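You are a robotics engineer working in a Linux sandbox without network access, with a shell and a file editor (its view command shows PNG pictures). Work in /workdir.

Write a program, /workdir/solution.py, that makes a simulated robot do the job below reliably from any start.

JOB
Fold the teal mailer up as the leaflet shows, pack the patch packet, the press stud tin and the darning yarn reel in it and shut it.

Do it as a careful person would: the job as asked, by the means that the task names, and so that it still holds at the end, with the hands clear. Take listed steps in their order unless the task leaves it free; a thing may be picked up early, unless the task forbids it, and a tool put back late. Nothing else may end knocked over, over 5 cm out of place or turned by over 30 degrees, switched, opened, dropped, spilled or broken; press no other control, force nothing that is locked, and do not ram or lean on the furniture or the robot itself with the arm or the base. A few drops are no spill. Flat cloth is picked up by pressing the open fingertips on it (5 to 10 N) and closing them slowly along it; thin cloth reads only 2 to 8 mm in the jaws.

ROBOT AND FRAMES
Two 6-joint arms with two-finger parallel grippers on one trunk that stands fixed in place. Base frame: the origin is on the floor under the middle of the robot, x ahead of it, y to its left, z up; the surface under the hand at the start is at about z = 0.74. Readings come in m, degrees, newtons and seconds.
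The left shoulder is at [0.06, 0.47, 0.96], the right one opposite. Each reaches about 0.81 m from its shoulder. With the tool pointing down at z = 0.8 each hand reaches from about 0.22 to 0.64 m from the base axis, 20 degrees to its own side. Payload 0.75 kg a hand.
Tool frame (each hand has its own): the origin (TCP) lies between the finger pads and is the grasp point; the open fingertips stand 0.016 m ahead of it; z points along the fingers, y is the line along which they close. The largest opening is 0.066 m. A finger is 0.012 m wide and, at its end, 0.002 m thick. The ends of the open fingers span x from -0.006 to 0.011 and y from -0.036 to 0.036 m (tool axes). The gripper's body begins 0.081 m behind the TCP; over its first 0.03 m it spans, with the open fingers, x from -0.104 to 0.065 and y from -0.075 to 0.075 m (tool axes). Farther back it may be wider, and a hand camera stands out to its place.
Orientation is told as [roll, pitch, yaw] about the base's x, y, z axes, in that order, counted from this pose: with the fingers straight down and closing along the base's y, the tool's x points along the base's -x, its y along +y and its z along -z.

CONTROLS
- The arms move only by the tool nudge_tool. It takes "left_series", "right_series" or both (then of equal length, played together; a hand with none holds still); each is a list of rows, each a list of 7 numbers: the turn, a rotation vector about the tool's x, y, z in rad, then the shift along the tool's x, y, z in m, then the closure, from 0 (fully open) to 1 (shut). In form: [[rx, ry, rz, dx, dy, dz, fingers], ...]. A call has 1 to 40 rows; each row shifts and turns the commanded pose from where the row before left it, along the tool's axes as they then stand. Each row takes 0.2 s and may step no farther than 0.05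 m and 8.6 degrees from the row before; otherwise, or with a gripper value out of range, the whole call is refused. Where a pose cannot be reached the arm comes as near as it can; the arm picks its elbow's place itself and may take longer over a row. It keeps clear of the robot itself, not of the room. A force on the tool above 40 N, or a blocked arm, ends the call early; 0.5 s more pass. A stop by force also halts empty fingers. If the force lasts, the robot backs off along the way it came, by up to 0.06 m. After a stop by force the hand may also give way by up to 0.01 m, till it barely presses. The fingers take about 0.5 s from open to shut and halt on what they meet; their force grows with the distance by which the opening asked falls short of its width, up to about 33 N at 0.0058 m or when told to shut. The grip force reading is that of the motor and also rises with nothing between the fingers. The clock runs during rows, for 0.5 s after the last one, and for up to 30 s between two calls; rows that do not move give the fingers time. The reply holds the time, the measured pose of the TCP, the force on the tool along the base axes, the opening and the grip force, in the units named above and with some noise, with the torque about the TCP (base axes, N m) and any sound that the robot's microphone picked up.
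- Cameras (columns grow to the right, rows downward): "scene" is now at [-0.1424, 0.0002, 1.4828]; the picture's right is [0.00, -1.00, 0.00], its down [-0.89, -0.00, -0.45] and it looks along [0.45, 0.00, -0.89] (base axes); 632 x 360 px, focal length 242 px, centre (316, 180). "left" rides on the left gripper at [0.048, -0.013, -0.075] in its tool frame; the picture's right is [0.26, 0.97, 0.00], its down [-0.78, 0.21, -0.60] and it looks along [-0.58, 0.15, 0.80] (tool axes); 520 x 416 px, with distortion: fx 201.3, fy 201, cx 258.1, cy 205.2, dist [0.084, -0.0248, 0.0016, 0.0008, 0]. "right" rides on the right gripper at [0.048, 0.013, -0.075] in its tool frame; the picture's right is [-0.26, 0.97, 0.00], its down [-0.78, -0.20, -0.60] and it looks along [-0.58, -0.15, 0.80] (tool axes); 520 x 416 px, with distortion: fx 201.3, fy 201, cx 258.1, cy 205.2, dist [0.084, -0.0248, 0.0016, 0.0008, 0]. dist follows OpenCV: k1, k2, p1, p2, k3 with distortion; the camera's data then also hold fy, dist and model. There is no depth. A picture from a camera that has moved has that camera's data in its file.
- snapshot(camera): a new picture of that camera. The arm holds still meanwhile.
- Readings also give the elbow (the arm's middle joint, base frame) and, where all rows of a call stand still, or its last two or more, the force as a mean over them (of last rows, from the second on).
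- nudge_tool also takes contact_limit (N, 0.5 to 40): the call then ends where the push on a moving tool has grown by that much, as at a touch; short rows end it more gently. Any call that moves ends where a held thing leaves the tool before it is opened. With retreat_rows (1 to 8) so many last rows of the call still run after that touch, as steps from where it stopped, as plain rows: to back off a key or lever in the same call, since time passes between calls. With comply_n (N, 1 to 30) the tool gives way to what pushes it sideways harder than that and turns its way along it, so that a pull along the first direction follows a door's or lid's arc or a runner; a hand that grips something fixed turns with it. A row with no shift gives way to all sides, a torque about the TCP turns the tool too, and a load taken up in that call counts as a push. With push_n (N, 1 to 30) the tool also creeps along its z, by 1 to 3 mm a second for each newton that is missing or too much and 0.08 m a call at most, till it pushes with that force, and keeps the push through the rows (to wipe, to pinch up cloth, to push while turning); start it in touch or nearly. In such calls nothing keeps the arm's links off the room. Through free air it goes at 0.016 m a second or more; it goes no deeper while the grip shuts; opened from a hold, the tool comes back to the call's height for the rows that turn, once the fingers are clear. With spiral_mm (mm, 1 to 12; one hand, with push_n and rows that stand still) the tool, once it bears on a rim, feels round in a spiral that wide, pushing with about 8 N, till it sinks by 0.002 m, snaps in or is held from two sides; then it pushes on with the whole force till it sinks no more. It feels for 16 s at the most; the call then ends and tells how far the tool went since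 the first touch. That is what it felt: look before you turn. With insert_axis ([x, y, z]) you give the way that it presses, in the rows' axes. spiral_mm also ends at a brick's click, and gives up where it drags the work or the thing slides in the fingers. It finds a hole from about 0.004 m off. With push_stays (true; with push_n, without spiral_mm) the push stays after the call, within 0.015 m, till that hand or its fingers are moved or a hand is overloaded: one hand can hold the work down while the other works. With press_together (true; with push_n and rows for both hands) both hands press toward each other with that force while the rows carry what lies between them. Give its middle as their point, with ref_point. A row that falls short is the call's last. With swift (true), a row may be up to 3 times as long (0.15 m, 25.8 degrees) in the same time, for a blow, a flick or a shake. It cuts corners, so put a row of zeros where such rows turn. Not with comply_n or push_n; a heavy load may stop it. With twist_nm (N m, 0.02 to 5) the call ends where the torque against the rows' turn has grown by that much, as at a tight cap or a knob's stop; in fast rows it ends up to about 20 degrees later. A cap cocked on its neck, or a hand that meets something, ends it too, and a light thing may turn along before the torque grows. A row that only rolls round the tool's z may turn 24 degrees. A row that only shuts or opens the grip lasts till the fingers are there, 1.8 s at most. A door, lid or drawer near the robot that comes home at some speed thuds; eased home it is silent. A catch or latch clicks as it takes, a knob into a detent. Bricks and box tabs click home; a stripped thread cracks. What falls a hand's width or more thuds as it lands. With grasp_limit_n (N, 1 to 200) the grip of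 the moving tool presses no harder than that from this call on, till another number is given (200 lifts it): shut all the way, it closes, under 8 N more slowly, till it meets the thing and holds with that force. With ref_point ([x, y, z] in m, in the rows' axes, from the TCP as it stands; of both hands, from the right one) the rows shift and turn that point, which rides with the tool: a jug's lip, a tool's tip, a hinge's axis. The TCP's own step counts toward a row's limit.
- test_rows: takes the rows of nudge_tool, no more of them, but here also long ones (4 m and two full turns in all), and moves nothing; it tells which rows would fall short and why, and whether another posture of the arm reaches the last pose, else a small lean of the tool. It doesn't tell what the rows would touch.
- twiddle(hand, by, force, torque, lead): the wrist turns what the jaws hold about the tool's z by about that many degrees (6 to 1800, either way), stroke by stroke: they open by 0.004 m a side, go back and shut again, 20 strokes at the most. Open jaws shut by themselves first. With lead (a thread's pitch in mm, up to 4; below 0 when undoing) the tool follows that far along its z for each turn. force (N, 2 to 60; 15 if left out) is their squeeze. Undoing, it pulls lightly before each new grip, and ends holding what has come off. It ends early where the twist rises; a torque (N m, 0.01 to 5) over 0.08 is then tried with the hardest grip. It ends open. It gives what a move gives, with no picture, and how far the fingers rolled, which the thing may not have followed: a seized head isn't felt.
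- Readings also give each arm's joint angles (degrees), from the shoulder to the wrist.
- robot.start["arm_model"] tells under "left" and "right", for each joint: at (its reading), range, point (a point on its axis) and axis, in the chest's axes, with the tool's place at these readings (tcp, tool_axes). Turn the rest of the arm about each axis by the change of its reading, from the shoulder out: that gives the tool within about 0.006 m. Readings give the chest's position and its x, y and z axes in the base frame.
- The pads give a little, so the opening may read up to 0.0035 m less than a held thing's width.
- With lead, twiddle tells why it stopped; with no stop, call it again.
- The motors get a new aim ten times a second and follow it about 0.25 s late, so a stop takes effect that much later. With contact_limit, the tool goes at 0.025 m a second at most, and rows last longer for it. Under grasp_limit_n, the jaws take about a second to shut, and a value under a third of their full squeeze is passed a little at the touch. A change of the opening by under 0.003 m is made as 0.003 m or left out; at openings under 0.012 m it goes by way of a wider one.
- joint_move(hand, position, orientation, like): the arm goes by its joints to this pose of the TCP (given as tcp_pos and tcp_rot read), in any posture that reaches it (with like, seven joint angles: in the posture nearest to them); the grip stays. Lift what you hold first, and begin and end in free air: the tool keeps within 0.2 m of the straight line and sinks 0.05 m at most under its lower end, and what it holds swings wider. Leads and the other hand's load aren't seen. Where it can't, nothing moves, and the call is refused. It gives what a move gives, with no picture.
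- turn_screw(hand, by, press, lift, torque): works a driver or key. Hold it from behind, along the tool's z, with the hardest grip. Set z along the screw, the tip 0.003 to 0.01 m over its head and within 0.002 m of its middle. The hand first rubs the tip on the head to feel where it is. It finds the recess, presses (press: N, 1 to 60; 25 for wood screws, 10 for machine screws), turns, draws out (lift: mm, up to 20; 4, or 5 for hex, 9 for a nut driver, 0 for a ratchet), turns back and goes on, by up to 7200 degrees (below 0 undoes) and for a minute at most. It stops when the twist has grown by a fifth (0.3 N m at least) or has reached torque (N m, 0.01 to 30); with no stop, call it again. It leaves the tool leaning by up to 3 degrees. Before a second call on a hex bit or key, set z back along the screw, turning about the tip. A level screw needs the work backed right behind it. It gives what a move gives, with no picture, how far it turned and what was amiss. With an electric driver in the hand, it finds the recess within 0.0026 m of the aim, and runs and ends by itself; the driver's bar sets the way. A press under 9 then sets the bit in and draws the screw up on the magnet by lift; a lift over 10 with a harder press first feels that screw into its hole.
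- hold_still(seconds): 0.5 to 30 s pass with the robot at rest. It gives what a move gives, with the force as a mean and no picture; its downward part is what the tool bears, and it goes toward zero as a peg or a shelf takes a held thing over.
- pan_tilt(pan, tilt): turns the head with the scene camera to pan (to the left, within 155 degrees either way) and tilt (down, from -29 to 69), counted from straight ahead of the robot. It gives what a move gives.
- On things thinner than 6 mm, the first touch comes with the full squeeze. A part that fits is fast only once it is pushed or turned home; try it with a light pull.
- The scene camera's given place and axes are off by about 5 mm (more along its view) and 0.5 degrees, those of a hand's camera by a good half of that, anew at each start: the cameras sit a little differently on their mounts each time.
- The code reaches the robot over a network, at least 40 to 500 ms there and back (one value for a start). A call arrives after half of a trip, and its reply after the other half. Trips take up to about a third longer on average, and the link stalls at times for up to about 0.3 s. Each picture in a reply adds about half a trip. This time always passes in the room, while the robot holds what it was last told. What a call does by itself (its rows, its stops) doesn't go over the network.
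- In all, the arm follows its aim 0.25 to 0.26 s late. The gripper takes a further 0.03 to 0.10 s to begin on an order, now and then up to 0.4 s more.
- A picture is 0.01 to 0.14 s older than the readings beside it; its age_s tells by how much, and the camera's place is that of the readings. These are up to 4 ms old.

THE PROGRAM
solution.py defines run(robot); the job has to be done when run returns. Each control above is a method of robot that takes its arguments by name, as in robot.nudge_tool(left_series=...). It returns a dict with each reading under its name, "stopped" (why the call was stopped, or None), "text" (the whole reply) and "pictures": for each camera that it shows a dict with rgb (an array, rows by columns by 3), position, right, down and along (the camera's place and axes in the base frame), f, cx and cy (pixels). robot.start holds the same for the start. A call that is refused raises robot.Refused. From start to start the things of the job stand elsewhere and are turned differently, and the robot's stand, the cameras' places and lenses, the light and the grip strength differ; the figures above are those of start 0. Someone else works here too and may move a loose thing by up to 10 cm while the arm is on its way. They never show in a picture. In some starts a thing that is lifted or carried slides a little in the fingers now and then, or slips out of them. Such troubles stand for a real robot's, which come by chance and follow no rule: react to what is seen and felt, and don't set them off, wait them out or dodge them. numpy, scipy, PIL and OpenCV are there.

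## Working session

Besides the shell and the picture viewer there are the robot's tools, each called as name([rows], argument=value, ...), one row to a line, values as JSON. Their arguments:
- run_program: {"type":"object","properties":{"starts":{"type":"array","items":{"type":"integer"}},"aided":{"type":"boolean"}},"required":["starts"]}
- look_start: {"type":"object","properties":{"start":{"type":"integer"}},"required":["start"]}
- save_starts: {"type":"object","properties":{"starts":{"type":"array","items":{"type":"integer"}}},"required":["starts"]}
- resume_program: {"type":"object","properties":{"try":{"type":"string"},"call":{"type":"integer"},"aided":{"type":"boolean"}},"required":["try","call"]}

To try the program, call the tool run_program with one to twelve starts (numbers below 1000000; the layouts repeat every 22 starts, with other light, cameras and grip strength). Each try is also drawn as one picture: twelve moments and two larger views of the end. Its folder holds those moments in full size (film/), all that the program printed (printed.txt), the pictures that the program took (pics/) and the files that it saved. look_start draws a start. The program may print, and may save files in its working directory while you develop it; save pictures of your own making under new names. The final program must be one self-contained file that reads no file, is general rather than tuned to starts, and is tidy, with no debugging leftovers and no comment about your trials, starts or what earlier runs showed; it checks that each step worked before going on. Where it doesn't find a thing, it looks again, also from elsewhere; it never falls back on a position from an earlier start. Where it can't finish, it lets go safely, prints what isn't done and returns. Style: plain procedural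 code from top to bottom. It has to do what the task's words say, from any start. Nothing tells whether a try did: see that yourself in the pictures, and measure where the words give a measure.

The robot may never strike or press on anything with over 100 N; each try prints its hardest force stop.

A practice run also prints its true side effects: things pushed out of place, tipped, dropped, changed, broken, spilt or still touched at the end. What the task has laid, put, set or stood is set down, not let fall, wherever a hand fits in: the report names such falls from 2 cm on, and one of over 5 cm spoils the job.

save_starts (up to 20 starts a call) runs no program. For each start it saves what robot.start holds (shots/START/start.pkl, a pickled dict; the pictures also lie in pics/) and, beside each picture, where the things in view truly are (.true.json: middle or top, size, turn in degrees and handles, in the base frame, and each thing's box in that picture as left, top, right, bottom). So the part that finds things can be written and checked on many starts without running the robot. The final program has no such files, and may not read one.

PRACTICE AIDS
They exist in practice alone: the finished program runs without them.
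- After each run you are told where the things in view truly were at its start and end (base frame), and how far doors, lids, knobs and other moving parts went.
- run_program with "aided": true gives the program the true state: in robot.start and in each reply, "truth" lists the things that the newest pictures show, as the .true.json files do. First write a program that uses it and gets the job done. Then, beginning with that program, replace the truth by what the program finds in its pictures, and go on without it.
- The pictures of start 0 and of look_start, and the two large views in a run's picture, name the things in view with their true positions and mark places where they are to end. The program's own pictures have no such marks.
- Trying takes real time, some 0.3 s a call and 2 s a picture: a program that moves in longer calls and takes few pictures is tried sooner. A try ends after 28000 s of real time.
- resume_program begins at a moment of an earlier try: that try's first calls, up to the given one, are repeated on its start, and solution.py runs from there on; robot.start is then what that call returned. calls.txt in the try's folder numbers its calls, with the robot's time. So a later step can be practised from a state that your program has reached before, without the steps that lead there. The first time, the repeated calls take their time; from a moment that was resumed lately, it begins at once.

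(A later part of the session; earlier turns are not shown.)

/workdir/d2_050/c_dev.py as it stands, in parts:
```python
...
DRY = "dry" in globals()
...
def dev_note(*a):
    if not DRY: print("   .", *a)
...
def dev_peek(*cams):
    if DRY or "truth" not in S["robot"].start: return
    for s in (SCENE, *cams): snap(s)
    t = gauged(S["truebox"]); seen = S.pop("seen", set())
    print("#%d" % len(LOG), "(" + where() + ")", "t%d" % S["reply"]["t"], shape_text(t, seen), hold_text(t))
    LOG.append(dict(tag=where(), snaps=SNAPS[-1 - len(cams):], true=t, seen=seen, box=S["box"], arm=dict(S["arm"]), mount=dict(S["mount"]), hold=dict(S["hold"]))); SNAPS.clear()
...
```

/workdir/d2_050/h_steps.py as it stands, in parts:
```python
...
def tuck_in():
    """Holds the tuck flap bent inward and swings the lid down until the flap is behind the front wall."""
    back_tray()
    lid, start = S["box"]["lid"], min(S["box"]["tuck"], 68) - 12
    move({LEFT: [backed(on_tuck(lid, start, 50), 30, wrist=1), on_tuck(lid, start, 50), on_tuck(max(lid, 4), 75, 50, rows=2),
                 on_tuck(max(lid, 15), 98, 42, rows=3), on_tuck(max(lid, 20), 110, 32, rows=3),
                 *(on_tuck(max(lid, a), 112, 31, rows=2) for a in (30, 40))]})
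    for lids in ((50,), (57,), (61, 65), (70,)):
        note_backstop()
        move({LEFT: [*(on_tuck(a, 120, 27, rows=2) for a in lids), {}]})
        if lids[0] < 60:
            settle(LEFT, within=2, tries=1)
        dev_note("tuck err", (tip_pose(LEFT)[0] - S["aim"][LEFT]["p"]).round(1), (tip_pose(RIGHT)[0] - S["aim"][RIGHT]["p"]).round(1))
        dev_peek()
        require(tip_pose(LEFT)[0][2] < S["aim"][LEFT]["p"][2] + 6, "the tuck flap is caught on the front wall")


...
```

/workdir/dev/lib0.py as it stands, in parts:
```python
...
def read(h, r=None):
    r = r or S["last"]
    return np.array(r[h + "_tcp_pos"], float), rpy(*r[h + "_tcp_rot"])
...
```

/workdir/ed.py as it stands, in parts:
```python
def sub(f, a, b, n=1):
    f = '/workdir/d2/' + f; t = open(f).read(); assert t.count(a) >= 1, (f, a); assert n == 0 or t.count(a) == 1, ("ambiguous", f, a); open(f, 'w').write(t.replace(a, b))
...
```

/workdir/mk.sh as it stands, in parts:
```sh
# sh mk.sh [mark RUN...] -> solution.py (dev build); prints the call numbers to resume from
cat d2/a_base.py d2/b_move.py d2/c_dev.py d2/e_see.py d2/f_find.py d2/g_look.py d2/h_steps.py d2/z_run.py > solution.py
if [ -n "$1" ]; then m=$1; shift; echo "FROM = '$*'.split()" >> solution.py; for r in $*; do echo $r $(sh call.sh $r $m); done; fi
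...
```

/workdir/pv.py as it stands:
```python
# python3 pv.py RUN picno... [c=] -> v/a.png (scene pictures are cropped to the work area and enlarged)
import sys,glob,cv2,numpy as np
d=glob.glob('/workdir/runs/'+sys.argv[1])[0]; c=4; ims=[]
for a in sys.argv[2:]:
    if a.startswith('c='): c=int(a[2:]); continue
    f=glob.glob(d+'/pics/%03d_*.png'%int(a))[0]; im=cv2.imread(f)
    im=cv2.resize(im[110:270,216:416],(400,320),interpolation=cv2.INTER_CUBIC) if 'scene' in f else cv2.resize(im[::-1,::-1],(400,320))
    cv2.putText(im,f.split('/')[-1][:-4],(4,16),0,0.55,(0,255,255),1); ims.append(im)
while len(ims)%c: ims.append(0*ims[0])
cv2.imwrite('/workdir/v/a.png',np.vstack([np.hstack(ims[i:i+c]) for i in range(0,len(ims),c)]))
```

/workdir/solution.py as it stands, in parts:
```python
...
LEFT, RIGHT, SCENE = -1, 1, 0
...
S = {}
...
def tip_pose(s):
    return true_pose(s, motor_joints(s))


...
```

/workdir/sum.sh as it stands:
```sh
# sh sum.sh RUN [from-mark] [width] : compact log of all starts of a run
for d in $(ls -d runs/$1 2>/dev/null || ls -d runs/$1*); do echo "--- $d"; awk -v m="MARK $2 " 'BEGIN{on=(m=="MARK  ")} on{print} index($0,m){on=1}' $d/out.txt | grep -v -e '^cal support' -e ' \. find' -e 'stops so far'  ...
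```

View /workdir/v/a.png

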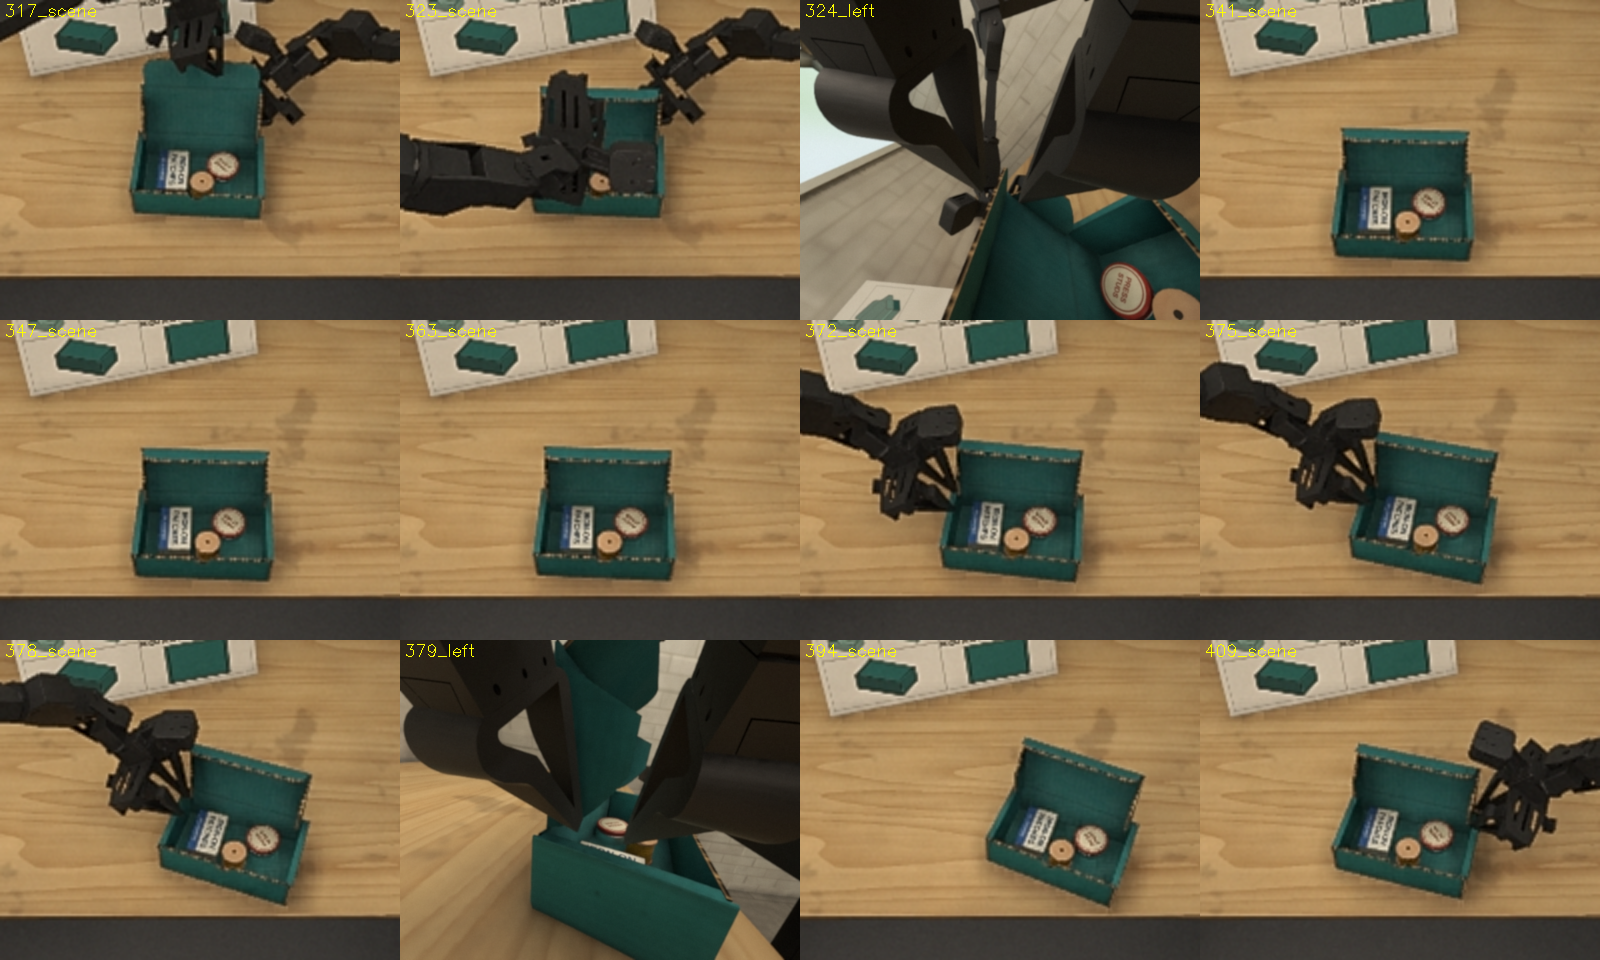

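```bash
cd /workdir && python3 - <<'E'
exec(open('ed.py').read())
sub('c_dev.py','''    if DRY or "truth" not in S["robot"].start: return
    for s in (SCENE''','''    if DRY or "truth" not in S["robot"].start or S.get("step", 0) < globals().get("PEEK_FROM", 0): return
    for s in (SCENE''')
sub('h_steps.py','''    for lids in ((50,), (57,), (61, 65), (70,)):
''','''    dev_note("tuck err", (tip_pose(LEFT)[0] - S["aim"][LEFT]["p"]).round(1), lid, start)
    dev_peek()
    for lids in ((50,), (57,), (61, 65), (70,)):
''')
E
sh mk.sh; echo "PEEK_FROM = 14" >> solution.py; for r in 046_start14 046_start9 046_start21 047_start16 047_start11 047_start19; do sh sum.sh $r tuck 150 | grep -e tuck_in -e "tuck err" | head -4 | sed 's/Lfe.*Lwing/Lwing/' | cut -c1-110; grep -h "^#.* crease_tuck" runs/$r/out.txt | sed 's/  */ /g' | cut -c1-110; done
```

```text
 tuck err [1.9 -3.3 0.4] [-0.4 1.4 4.1]
#90 (tuck_in) t659 p [-1.6 377.6 0.2] r [0.3 0 -2.1] front=90 back=91 lid=51 tuck=111 Lwing=96? Rwing=95 
 tuck err [2.2 -3 -1.6] [-0.3 2.4 5.2]
#91 (tuck_in) t661 p [-1.2 379 0.3] r [0.1 0.1 -2.5] front=90 back=91 lid=59 tuck=113 Lwing=96? Rwing=95 
#89 crease_tuck t647 p [ -3.2 375.4 0.2] r [ 0.1 0.1 -1.6] front=90 back=90 lid=3 tuck=56 Lwing=96? Rwing=95 E
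 tuck err [0.9 -5.2 -1.5] [2.7 2.2 -2.1]
#81 (tuck_in) t625 p [-0.2 377.1 0.3] r [0.1 0.1 -0.9] front=90 back=91 lid=54 tuck=106 Lwing=95? Rwing=95 Rto
 tuck err [2 -4 -1.8] [3.1 3.1 -2.4]
#82 (tuck_in) t628 p [0.9 377.5 0.2] r [-0.1 0 -0.6] front=90 back=91 lid=60 tuck=109 Lwing=95? Rwing=95 Rtop=
#80 crease_tuck t613 p [ -2.7 372.7 0.2] r [ 0.2 -0.1 1.3] front=90 back=91 tuck=55 Lwing=95 Rwing=95 Rtop=90 
 tuck err [1.4 -3.6 -0.3] [2.1 2.2 7.1]
#79 (tuck_in) t710 p [-0.3 374.2 0.2] r [0.2 0.1 -0.4] front=90 back=91 lid=53 tuck=106 Lwing=95? Rwing=96 Lto
 tuck err [1.3 -3 0 ] [2.5 2.9 7.8]
#80 (tuck_in) t713 p [-1.6 375.8 0.2] r [0.3 0 -1.6] front=90 back=91 lid=59 tuck=108 Lwing=95? Rwing=96 Ltop=
#78 crease_tuck t696 p [ 0.2 370.7 0.2] r [0.2 0.1 1.1] front=90 back=91 lid=2 tuck=55 Lwing=95 Rwing=96 Ltop=
 tuck err [2.6 -6.1 -1.1] [-0.9 2.6 7.6]
#77 (tuck_in) t589 p [-4.7 378.7 0.1] r [0.2 -0.1 -0.7] front=90 back=91 lid=52 tuck=108 Lwing=94? Rwing=95 Lt
 tuck err [2.1 -4.5 0.7] [-0.4 3.3 8.1]
#78 (tuck_in) t591 p [-5.4 379.9 0.3] r [0.3 0 -1.3] front=90 back=91 lid=57 tuck=110 Lwing=94? Rwing=95 Ltop=
#76 crease_tuck t576 p [ -6. 374.2 0.2] r [ 0.2 -0. 0.1] front=90 back=90 lid=2 tuck=56 Lwing=94 Rwing=95 Ltop
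 tuck err [0.1 -2.1 -4.2] [0.8 0.8 -1.4]
#92 (tuck_in) t786 p [2.6 375 0.2] r [0.2 0 -0.8] front=90 back=91 lid=55 tuck=116 Lwing=96? Rwing=97 Ltop=94?
 tuck err [0 -1.9 -1.6] [0.9 0.9 -1.6]
#93 (tuck_in) t789 p [2.5 374.9 0.2] r [0 0 -0.7] front=90 back=91 lid=60 tuck=116 Lwing=96? Rwing=97 Ltop=94 
#91 crease_tuck t772 p [ 3.6 372.7 0.3] r [0.2 0. 0.8] front=91 back=91 lid=2 tuck=54 Lwing=96 Rwing=97 Ltop=9
 tuck err [3.3 -5.5 0.4] [0.5 3 8.1]
#77 (tuck_in) t604 p [0.2 379.6 0.1] r [0.2 0 -2 ] front=90 back=91 lid=53 tuck=104 Lwing=94? Rwing=95 Rtop=95
 tuck err [2.3 -4.8 -0.7] [0.8 4.1 9.1]
#78 (tuck_in) t607 p [-0.9 381.7 0.2] r [0.1 0 -4 ] front=90 back=91 lid=60 tuck=106 Lwing=94? Rwing=95 Rtop=9
#76 crease_tuck t591 p [ -0.8 374.7 -0.1] r [ 0.1 -0. -1.5] front=90 back=91 lid=2 tuck=55 Lwing=94 Rwing=95 R
```

run_program(starts=[33,38], aided=true)

```text
start 33: the program ran to its end; ended at 602 s after 330 calls; force stops 0; side effects: none; picture: runs/051_start33/film.png
truly, at the start (base frame, m): teal mailer middle [0.352, -0.044, 0.741], turned -81.0 degrees; patch packet middle [0.424, 0.344, 0.749], turned 31.0 degrees; teal mailer inside top [0.356, -0.043, 0.743], turned -81.0 degrees; press stud tin middle [0.365, -0.337, 0.75], turned -115.0 degrees; darning yarn reel middle [0.434, -0.323, 0.755], turned -104.0 degrees; teal mailer left outer wall middle [0.333, 0.077, 0.741], turned to -0.0 degrees (shut 90.0, open 0.0); teal mailer left wall top middle [0.328, 0.109, 0.741], turned to 0.0 degrees (shut 90.0, open 0.0); teal mailer left back ear middle [0.415, 0.081, 0.741], turned to 0.0 degrees (shut 90.0, open 0.0); teal mailer left inner wall middle [0.324, 0.141, 0.741], turned to 0.0 degrees (shut 90.0, open 0.0);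 teal mailer left front ear middle [0.254, 0.056, 0.741], turned to -0.0 degrees (shut 90.0, open 0.0); teal mailer back wall middle [0.434, -0.031, 0.741], turned to -0.0 degrees (shut 90.0, open 0.0); teal mailer front wall middle [0.27, -0.056, 0.741], turned to 0.0 degrees (shut 90.0, open 0.0); teal mailer left lid wing middle [0.499, 0.083, 0.741], turned to 0.0 degrees (shut 90.0, open 0.0); teal mailer lid middle [0.514, -0.019, 0.741], turned to -0.0 degrees (shut 90.0, open 0.0); teal mailer right front ear middle [0.288, -0.168, 0.741], turned to -0.0 degrees (shut 90.0, open 0.0); teal mailer right outer wall middle [0.37, -0.165, 0.741], turned to -0.0 degrees (shut 90.0, open 0.0)
truly, at the end (base frame, m): teal mailer right wall top middle [0.371, -0.091, 0.799], turned to 91.1 degrees (shut 90.0, open 0.0); teal mailer left wall top middle [0.376, 0.089, 0.799], turned to 94.5 degrees (shut 90.0, open 0.0); teal mailer right outer wall middle [0.371, -0.095, 0.771], turned to 89.5 degrees (shut 90.0, open 0.0); teal mailer left outer wall middle [0.376, 0.092, 0.771], turned to 89.5 degrees (shut 90.0, open 0.0); teal mailer left inner wall middle [0.376, 0.085, 0.77], turned to 84.8 degrees (shut 90.0, open 0.0); teal mailer right lid wing middle [0.372, -0.081, 0.776], turned to 96.2 degrees (shut 90.0, open 0.0); teal mailer lid middle [0.374, -0.001, 0.797], turned to 91.5 degrees (shut 90.0, open 0.0); teal mailer front wall middle [0.319, 0.0, 0.77], turned to 89.3 degrees (shut 90.0, open 0.0); teal mailer tuck flap middle [0.322, 0.0, 0.769], turned to 88.1 degrees (shut 90.0, open 0.0)
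truly, parts that move: teal mailer left outer wall turns from 90 (shut) to 0 (open) degrees: -0 at the start, -1.2 to 90.2 on the way, 89.5 at the end; teal mailer left wall top turns from 90 (shut) to 0 (open) degrees: 0 at the start, -0.1 to 98.7 on the way, 94.5 at the end; teal mailer left back ear turns from 90 (shut) to 0 (open) degrees: 0 at the start, -28.3 to 162.6 on the way, 89.5 at the end; teal mailer left inner wall turns from 90 (shut) to 0 (open) degrees: 0 at the start, 0 to 107.7 on the way, 84.8 at the end; teal mailer left front ear turns from 90 (shut) to 0 (open) degrees: -0 at the start, -0 to 165.2 on the way, 89.5 at the end; teal mailer back wall turns from 90 (shut) to 0 (open) degrees: -0 at the start, -0.3 to 144.1 on the way, 91.1 at the end; teal mailer front wall turns from 90 (shut) to 0 (open) degrees: 0 at the start, -3.3 to 91.1 on the way, 89.3 at the end; teal mailer left lid wing turns from 90 (shut) to 0 (open) degrees: 0 at the start, 0 to 164.4 on the way, 95.1 at the end

start 38: the program ran to its end; ended at 860 s after 439 calls; force stops 2, the hardest at 40 N; side effects: none; picture: runs/051_start38/film.png
truly, at the start (base frame, m): teal mailer middle [0.339, 0.02, 0.741], turned -108.0 degrees; patch packet middle [0.384, 0.327, 0.749], turned 25.0 degrees; teal mailer inside top [0.343, 0.019, 0.743], turned -108.0 degrees; press stud tin middle [0.373, -0.279, 0.75], turned -112.0 degrees; darning yarn reel middle [0.561, -0.272, 0.755], turned -58.0 degrees; teal mailer left front ear middle [0.296, 0.153, 0.741], turned to -0.0 degrees (shut 90.0, open 0.0); teal mailer left outer wall middle [0.377, 0.136, 0.741], turned to -0.0 degrees (shut 90.0, open 0.0); teal mailer left wall top middle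 [0.387, 0.167, 0.741], turned to 0.0 degrees (shut 90.0, open 0.0); teal mailer left inner wall middle [0.397, 0.197, 0.741], turned to 0.0 degrees (shut 90.0, open 0.0); teal mailer front wall middle [0.26, 0.046, 0.741], turned to 0.0 degrees (shut 90.0, open 0.0); teal mailer left back ear middle [0.452, 0.103, 0.741], turned to 0.0 degrees (shut 90.0, open 0.0); teal mailer right wall top middle [0.291, -0.127, 0.741], turned to 0.0 degrees (shut 90.0, open 0.0); teal mailer right inner wall middle [0.281, -0.157, 0.741], turned to 0.0 degrees (shut 90.0, open 0.0); teal mailer right outer wall middle [0.301, -0.096, 0.741], turned to -0.0 degrees (shut 90.0, open 0.0); teal mailer right back ear middle [0.381, -0.113, 0.741], turned to 0.0 degrees (shut 90.0, open 0.0); teal mailer back wall middle [0.418, -0.006, 0.741], turned to -0.0 degrees (shut 90.0, open 0.0)
truly, at the end (base frame, m): teal mailer right wall top middle [0.353, -0.099, 0.799], turned to 94.5 degrees (shut 90.0, open 0.0); teal mailer right outer wall middle [0.353, -0.102, 0.771], turned to 89.5 degrees (shut 90.0, open 0.0); teal mailer left wall top middle [0.374, 0.08, 0.8], turned to 89.2 degrees (shut 90.0, open 0.0); teal mailer right lid wing middle [0.356, -0.088, 0.776], turned to 96.9 degrees (shut 90.0, open 0.0); teal mailer left outer wall middle [0.375, 0.084, 0.771], turned to 89.5 degrees (shut 90.0, open 0.0); teal mailer left inner wall middle [0.374, 0.077, 0.771], turned to 90.1 degrees (shut 90.0, open 0.0); teal mailer lid middle [0.364, -0.009, 0.797], turned to 91.5 degrees (shut 90.0, open 0.0); teal mailer back wall middle [0.417, -0.015, 0.771], turned to 91.1 degrees (shut 90.0, open 0.0); teal mailer front wall middle [0.31, -0.003, 0.77], turned to 89.3 degrees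 (shut 90.0, open 0.0); teal mailer tuck flap middle [0.313, -0.003, 0.769], turned to 88.1 degrees (shut 90.0, open 0.0)
truly, parts that move: teal mailer left front ear turns from 90 (shut) to 0 (open) degrees: -0 at the start, -0 to 167.4 on the way, 89.5 at the end; teal mailer left outer wall turns from 90 (shut) to 0 (open) degrees: -0 at the start, -1.3 to 90.2 on the way, 89.5 at the end; teal mailer left wall top turns from 90 (shut) to 0 (open) degrees: 0 at the start, 0 to 98.7 on the way, 89.2 at the end; teal mailer left inner wall turns from 90 (shut) to 0 (open) degrees: 0 at the start, 0 to 107.4 on the way, 90.1 at the end; teal mailer front wall turns from 90 (shut) to 0 (open) degrees: 0 at the start, -3.4 to 91.1 on the way, 89.3 at the end; teal mailer left back ear turns from 90 (shut) to 0 (open) degrees: 0 at the start, -32.8 to 163.2 on the way, 89.5 at the end; teal mailer right wall top turns from 90 (shut) to 0 (open) degrees: 0 at the start, 0 to 98.6 on the way, 94.5 at the end; teal mailer right inner wall turns from 90 (shut) to 0 (open) degrees: 0 at the start, 0 to 109.2 on the way, 84.8 at the end
```

```bash
cd /workdir; sh sum.sh 051_start33 wings 170 | grep -v "pinch<" | sed 's/ front=[0-9]* back=[0-9]*//' | head -12 | cut -c1-150; sh sum.sh 051_start38 wings 190 | grep -v "pinch<" | sed 's/ front=[0-9]* back=[0-9]*//' | head -64 | cut -c1-170
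```

```text
--- runs/051_start33
#53 centre_tray t525 p [0.4 370.9 0 ] r [-0.1 -0.1 -1.2] lid=2? Lwing=95 Rwing=96 Ltop=94 Rtop=91 Linner=85 Rinner=88 ERR [-0.2 2.5 0 ] [0 0.1 0.2] Lt
#56 crease_tuck t557 p [0.4 371.8 -0.1] r [0.1 -0.1 -0.4] lid=3 tuck=55 Lwing=95 Rwing=96 Ltop=94 Rtop=91 Linner=85 Rinner=88 ERR [-0.4 0.7 0.6] [-0.1
== MARK tuck t 557.3
 tuck err [2 -2.1 2.6] 1.8992161556921423 41.79055319740314
 ITEM darning yarn reel [5.9 357.7 18 ] 46.0 0 t 567.4
#57 (tuck_in) t567 p [2.9 372.2 0 ] r [0.1 -0.1 0 ] lid=37 tuck=108 Lwing=95? Rwing=96 Ltop=94 Rtop=91 Linner=85 Rinner=88 
 tuck err [2.6 -3.9 0.6] [-0.7 0.3 -0.1]
#58 (tuck_in) t570 p [3.2 372.8 0 ] r [0.2 -0.2 -0.3] lid=51 tuck=114 Lwing=95? Rwing=96 Ltop=94? Rtop=91 Linner=85 Rinner=88 
 tuck err [2 -5.3 -1.9] [-0.8 0.5 0.1]
#59 (tuck_in) t573 p [2.6 373.5 0.1] r [0.2 -0.2 -0.6] lid=59 tuck=112 Lwing=95? Rwing=96 Ltop=94 Rtop=91 Linner=85 Rinner=88 
 >> stopped in row 4 (left hand): the held thing left the tool; the commanded pose is now the measured one
--- runs/051_start38
#53 centre_tray t637 p [7.7 373.8 0 ] r [0 0 1.1] Lwing=94 Rwing=97 Rtop=95 Rinner=85 ERR [-0.4 3.4 0 ] [0 0.1 0.4] Ltop-3 Rtop-9 Rinner+8 n 174
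#56 crease_tuck t671 p [5.8 373.4 0.2] r [0 0 0.8] tuck=56 Lwing=94? Rwing=97 Rtop=94 Rinner=85 ERR [0.3 1.9 -0.2] [-0.1 -0.1 0 ] Ltop-3 Rtop-9 Rinner+8 n 231
== MARK tuck t 671.3
 tuck err [1.8 -2.1 4.6] 0.008909408822386888 43.29458797668346
#57 (tuck_in) t682 p [7.3 373.7 0.2] r [0.1 0.1 1 ] lid=40 tuck=102 Lwing=94? Rwing=97 Rtop=94 Rinner=85 
 tuck err [2.1 -4.4 0.3] [-0.9 0.5 3.6]
 ITEM press stud tin [43.1 402.9 13 ] 37.0 0 t 686.1
#58 (tuck_in) t686 p [5.6 375.4 0.2] r [0.1 0 0.1] lid=53 tuck=108 Lwing=94? Rwing=97 Rtop=94 Rinner=85 
 tuck err [1.1 -5.2 -2.8] [-0.3 1.2 4.4]
 ITEM darning yarn reel [10.8 369.2 18 ] -102.0 0 t 689.4
#59 (tuck_in) t689 p [4.7 376.8 0.2] r [0.2 0 -0.2] lid=61 tuck=108 Lwing=94? Rwing=97 Rtop=94 Rinner=85 
 tuck err [0.4 -4.5 -1.3] [-0.3 1.9 4.9]
#60 (tuck_in) t691 p [4.4 377.7 0.2] r [0.2 0.1 -0.9] lid=68 tuck=108 Lwing=94? Rwing=97 Rtop=94 Rinner=85 
 tuck err [1.5 -4.6 -0.3] [-0.1 2.1 5.1]
#61 (tuck_in) t693 p [5.1 378.3 0.2] r [0.4 0.1 -0.9] lid=71 tuck=108 Lwing=94? Rwing=97 Rtop=94 Rinner=85 
 ITEM press stud tin [48.9 374.9 13 ] 29.0 0 t 696.9
 ITEM darning yarn reel [11.7 350.2 18 ] -107.0 0 t 696.9
#62 (press_lid) t696 p [7.5 353.3 0.2] r [0.2 0.1 -4.9] lid=62 tuck=104 Lwing=94? Rwing=97 Rtop=94 Rinner=85 
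#63 (press_lid) t704 p [7.4 353.3 0.2] r [0.4 0.1 -5 ] lid=92 tuck=88 Lwing=94? Rwing=97 Rtop=94 Rinner=85 
#64 press_lid t713 p [6.7 352.4 0.2] r [0.4 0 -4.9] lid=92 tuck=88 Lwing=94? Rwing=97 Rtop=94 Rinner=85 ERR [0.1 1.3 0.5] [-0.5 0 -0.1] back+4 lid-58 tuck-20 Rwing-7 Ltop
Trouble: the lid does not stay shut
#65 (attempt) t719 p [6.7 352.4 0.2] r [0.4 0 -4.9] lid=92 tuck=88? Lwing=94? Rwing=97? Rtop=94 Rinner=85? 
== MARK trouble t 719.2
#66 look_afresh t735 p [6.6 352.5 0.2] r [0.3 0.1 -4.9] lid=92 tuck=88 Lwing=94? Rwing=97 Rtop=94 Rinner=85? ERR [0.4 1.5 0.3] [-0.3 -0.3 -0.3] back+4 lid-59 tuck-20 Rwin
#67 look_afresh t735 p [6.6 352.5 0.2] r [0.3 0.1 -4.9] lid=92 tuck=88 Lwing=94? Rwing=97 Rtop=94 Rinner=85? ERR [0.2 1.5 0.3] [-0.2 -0.1 -0.2] back+5 lid-50 tuck-86 Rwin
#68 centre_tray t735 p [6.6 352.5 0.2] r [0.3 0.1 -4.9] lid=92 tuck=88 Lwing=94? Rwing=97 Rtop=94 Rinner=85? ERR [0.2 3.1 -0.2] [-0.3 0 0 ] back+5 lid-51 tuck-86 Rwing-7 
 >> stopped in row 3 (left hand): the force on the tool passed its limit at 40 N (the readings are from after the stop); the commanded pose is now the measured one
Trouble: a move was cut short
#70 (attempt) t751 p [50.1 363.9 0.1] r [0.3 0.1 -4.3] lid=92 tuck=88 Lwing=93 Rwing=97 Rtop=94 Rinner=85 
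== MARK trouble t 751.3
#71 look_afresh t771 p [50.1 364.1 0.3] r [0.4 0 -4.2] lid=92 tuck=88 Lwing=93 Rwing=97 Rtop=94 Rinner=85 ERR [0.2 1.8 -0.1] [-0.4 -0.5 -0.8] back+5 lid-52 tuck-84 Lwing-
#72 look_afresh t771 p [50.1 364.1 0.3] r [0.4 0 -4.2] lid=92 tuck=88 Lwing=93? Rwing=97? Rtop=94 Rinner=85? ERR [0.3 1.9 -0.1] [-0.4 -0.5 -0.9] back+5 lid-50 tuck-88 Lto
#73 centre_tray t771 p [50.1 364.1 0.3] r [0.4 0 -4.2] lid=92 tuck=88 Lwing=93? Rwing=97? Rtop=94 Rinner=85? ERR [0.2 3.1 -0.3] [-0.4 -0.1 -0.2] back+5 lid-50 tuck-88 Lto
 >> stopped in row 3 (right hand): the force on the tool passed its limit at 40 N (the readings are from after the stop); the commanded pose is now the measured one
Trouble: a move was cut short
#75 (attempt) t785 p [9.5 380.5 0 ] r [0.1 0.1 -4.5] lid=92 tuck=88 Lwing=93? Rwing=97 Rtop=94 Rinner=85 
== MARK trouble t 785.9
#76 look_afresh t805 p [9.7 380.8 0.2] r [0.2 0.1 -4.5] lid=92 tuck=88 Lwing=93? Rwing=97 Rtop=94 Rinner=85 ERR [0.1 2.2 0.2] [-0.3 -0.4 -0.3] back+5 lid-43 tuck-88 Rwing
#77 look_afresh t805 p [9.7 380.8 0.2] r [0.2 0.1 -4.5] lid=92 tuck=88? Lwing=93? Rwing=97? Rtop=94 Rinner=85? ERR [0.2 2.4 0.1] [-0.3 -0.4 -0.5] back+5 lid-44 Ltop-3 Rto
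#78 centre_tray t805 p [9.7 380.8 0.2] r [0.2 0.1 -4.5] lid=92 tuck=88? Lwing=93? Rwing=97? Rtop=94 Rinner=85? ERR [-0.2 3.3 -0.2] [-0.3 -0.1 0 ] back+5 lid-45 Ltop-3 Rto
 tuck err [2 1.3 -1.3] 46.93019689763205 -12.6949766773808
#79 (tuck_in) t823 p [8.9 375.5 0.3] r [0.4 0.1 -6.1] lid=92 tuck=88? Lwing=93? Rwing=97? Rtop=94 Rinner=85? 
 tuck err [-0.2 -0.2 -0.9] [-0.6 -0.5 2.3]
#80 (tuck_in) t827 p [8.9 375.5 0.4] r [0.7 0.1 -6 ] lid=92 tuck=88? Lwing=93? Rwing=97? Rtop=94 Rinner=85? 
 tuck err [1 -0.6 1 ] [-1 -0.3 3.1]
#81 (tuck_in) t830 p [8.9 375.5 0.4] r [0.7 0.1 -6 ] lid=92 tuck=88? Lwing=93? Rwing=97? Rtop=94 Rinner=85? 
 tuck err [-1.9 -0.7 -2.4] [-1 -0.5 3.4]
#82 (tuck_in) t833 p [8.9 375.5 0.4] r [0.7 0.1 -6 ] lid=92 tuck=88? Lwing=93? Rwing=97? Rtop=94 Rinner=85? 
 tuck err [-0.6 -0.3 0.5] [-1.2 -0.5 3.8]
#83 (tuck_in) t835 p [8.9 375.5 0.4] r [0.7 0.1 -6 ] lid=92 tuck=88? Lwing=93? Rwing=97? Rtop=94 Rinner=85? 
#84 (press_lid) t838 p [10.9 361.1 0.3] r [0.4 0.1 -7.1] lid=92 tuck=88? Lwing=93? Rwing=97? Rtop=94 Rinner=85? 
#85 (press_lid) t846 p [12.6 361.8 0.2] r [0.3 0.1 -7 ] lid=92 tuck=88? Lwing=93? Rwing=97? Rtop=94 Rinner=85? 
#86 press_lid t855 p [11.8 361.3 0.1] r [0.5 0.1 -7.2] lid=92 tuck=88? Lwing=93? Rwing=97? Rtop=94 Rinner=85? ERR [0.1 1.5 0.5] [-0.6 0.1 0.3] back+4 lid-3 Ltop-3 Rtop-9 
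== MARK shut t 860.3
The mailer is folded, packed and shut.
```

```bash
cd /workdir && ls && wc -l d2/*.py
```

```text
__pycache__
call.sh
d2
d2_045
d2_046
d2_048
d2_050
dev
ed.py
final.py
final_050.py
hp.py
key.sh
lv.py
mk.sh
mkfinal.py
o.sh
oo.sh
pics
pv.py
runs
s2.sh
sh.py
shots
solution.py
start0
sum.sh
tr.py
v
   205 d2/a_base.py
   199 d2/b_move.py
   121 d2/c_dev.py
   282 d2/d_steps.py
    98 d2/dry.py
   235 d2/e_see.py
   131 d2/f_find.py
    57 d2/fake.py
   121 d2/g_look.py
   585 d2/h_steps.py
     6 d2/mkf.py
     9 d2/q.py
    11 d2/r1.py
     4 d2/r10.py
    35 d2/r11.py
    29 d2/r2.py
    16 d2/r3.py
     6 d2/r4.py
    21 d2/r5.py
    22 d2/r6.py
    14 d2/r7.py
     5 d2/r8.py
    19 d2/r9.py
     9 d2/t1.py
     5 d2/t2.py
    12 d2/t3.py
    15 d2/t4.py
    20 d2/t5.py
    21 d2/t6.py
     7 d2/t7.py
    13 d2/t8.py
    43 d2/vt.py
    31 d2/x1.py
    68 d2/z_run.py
  2475 total
```

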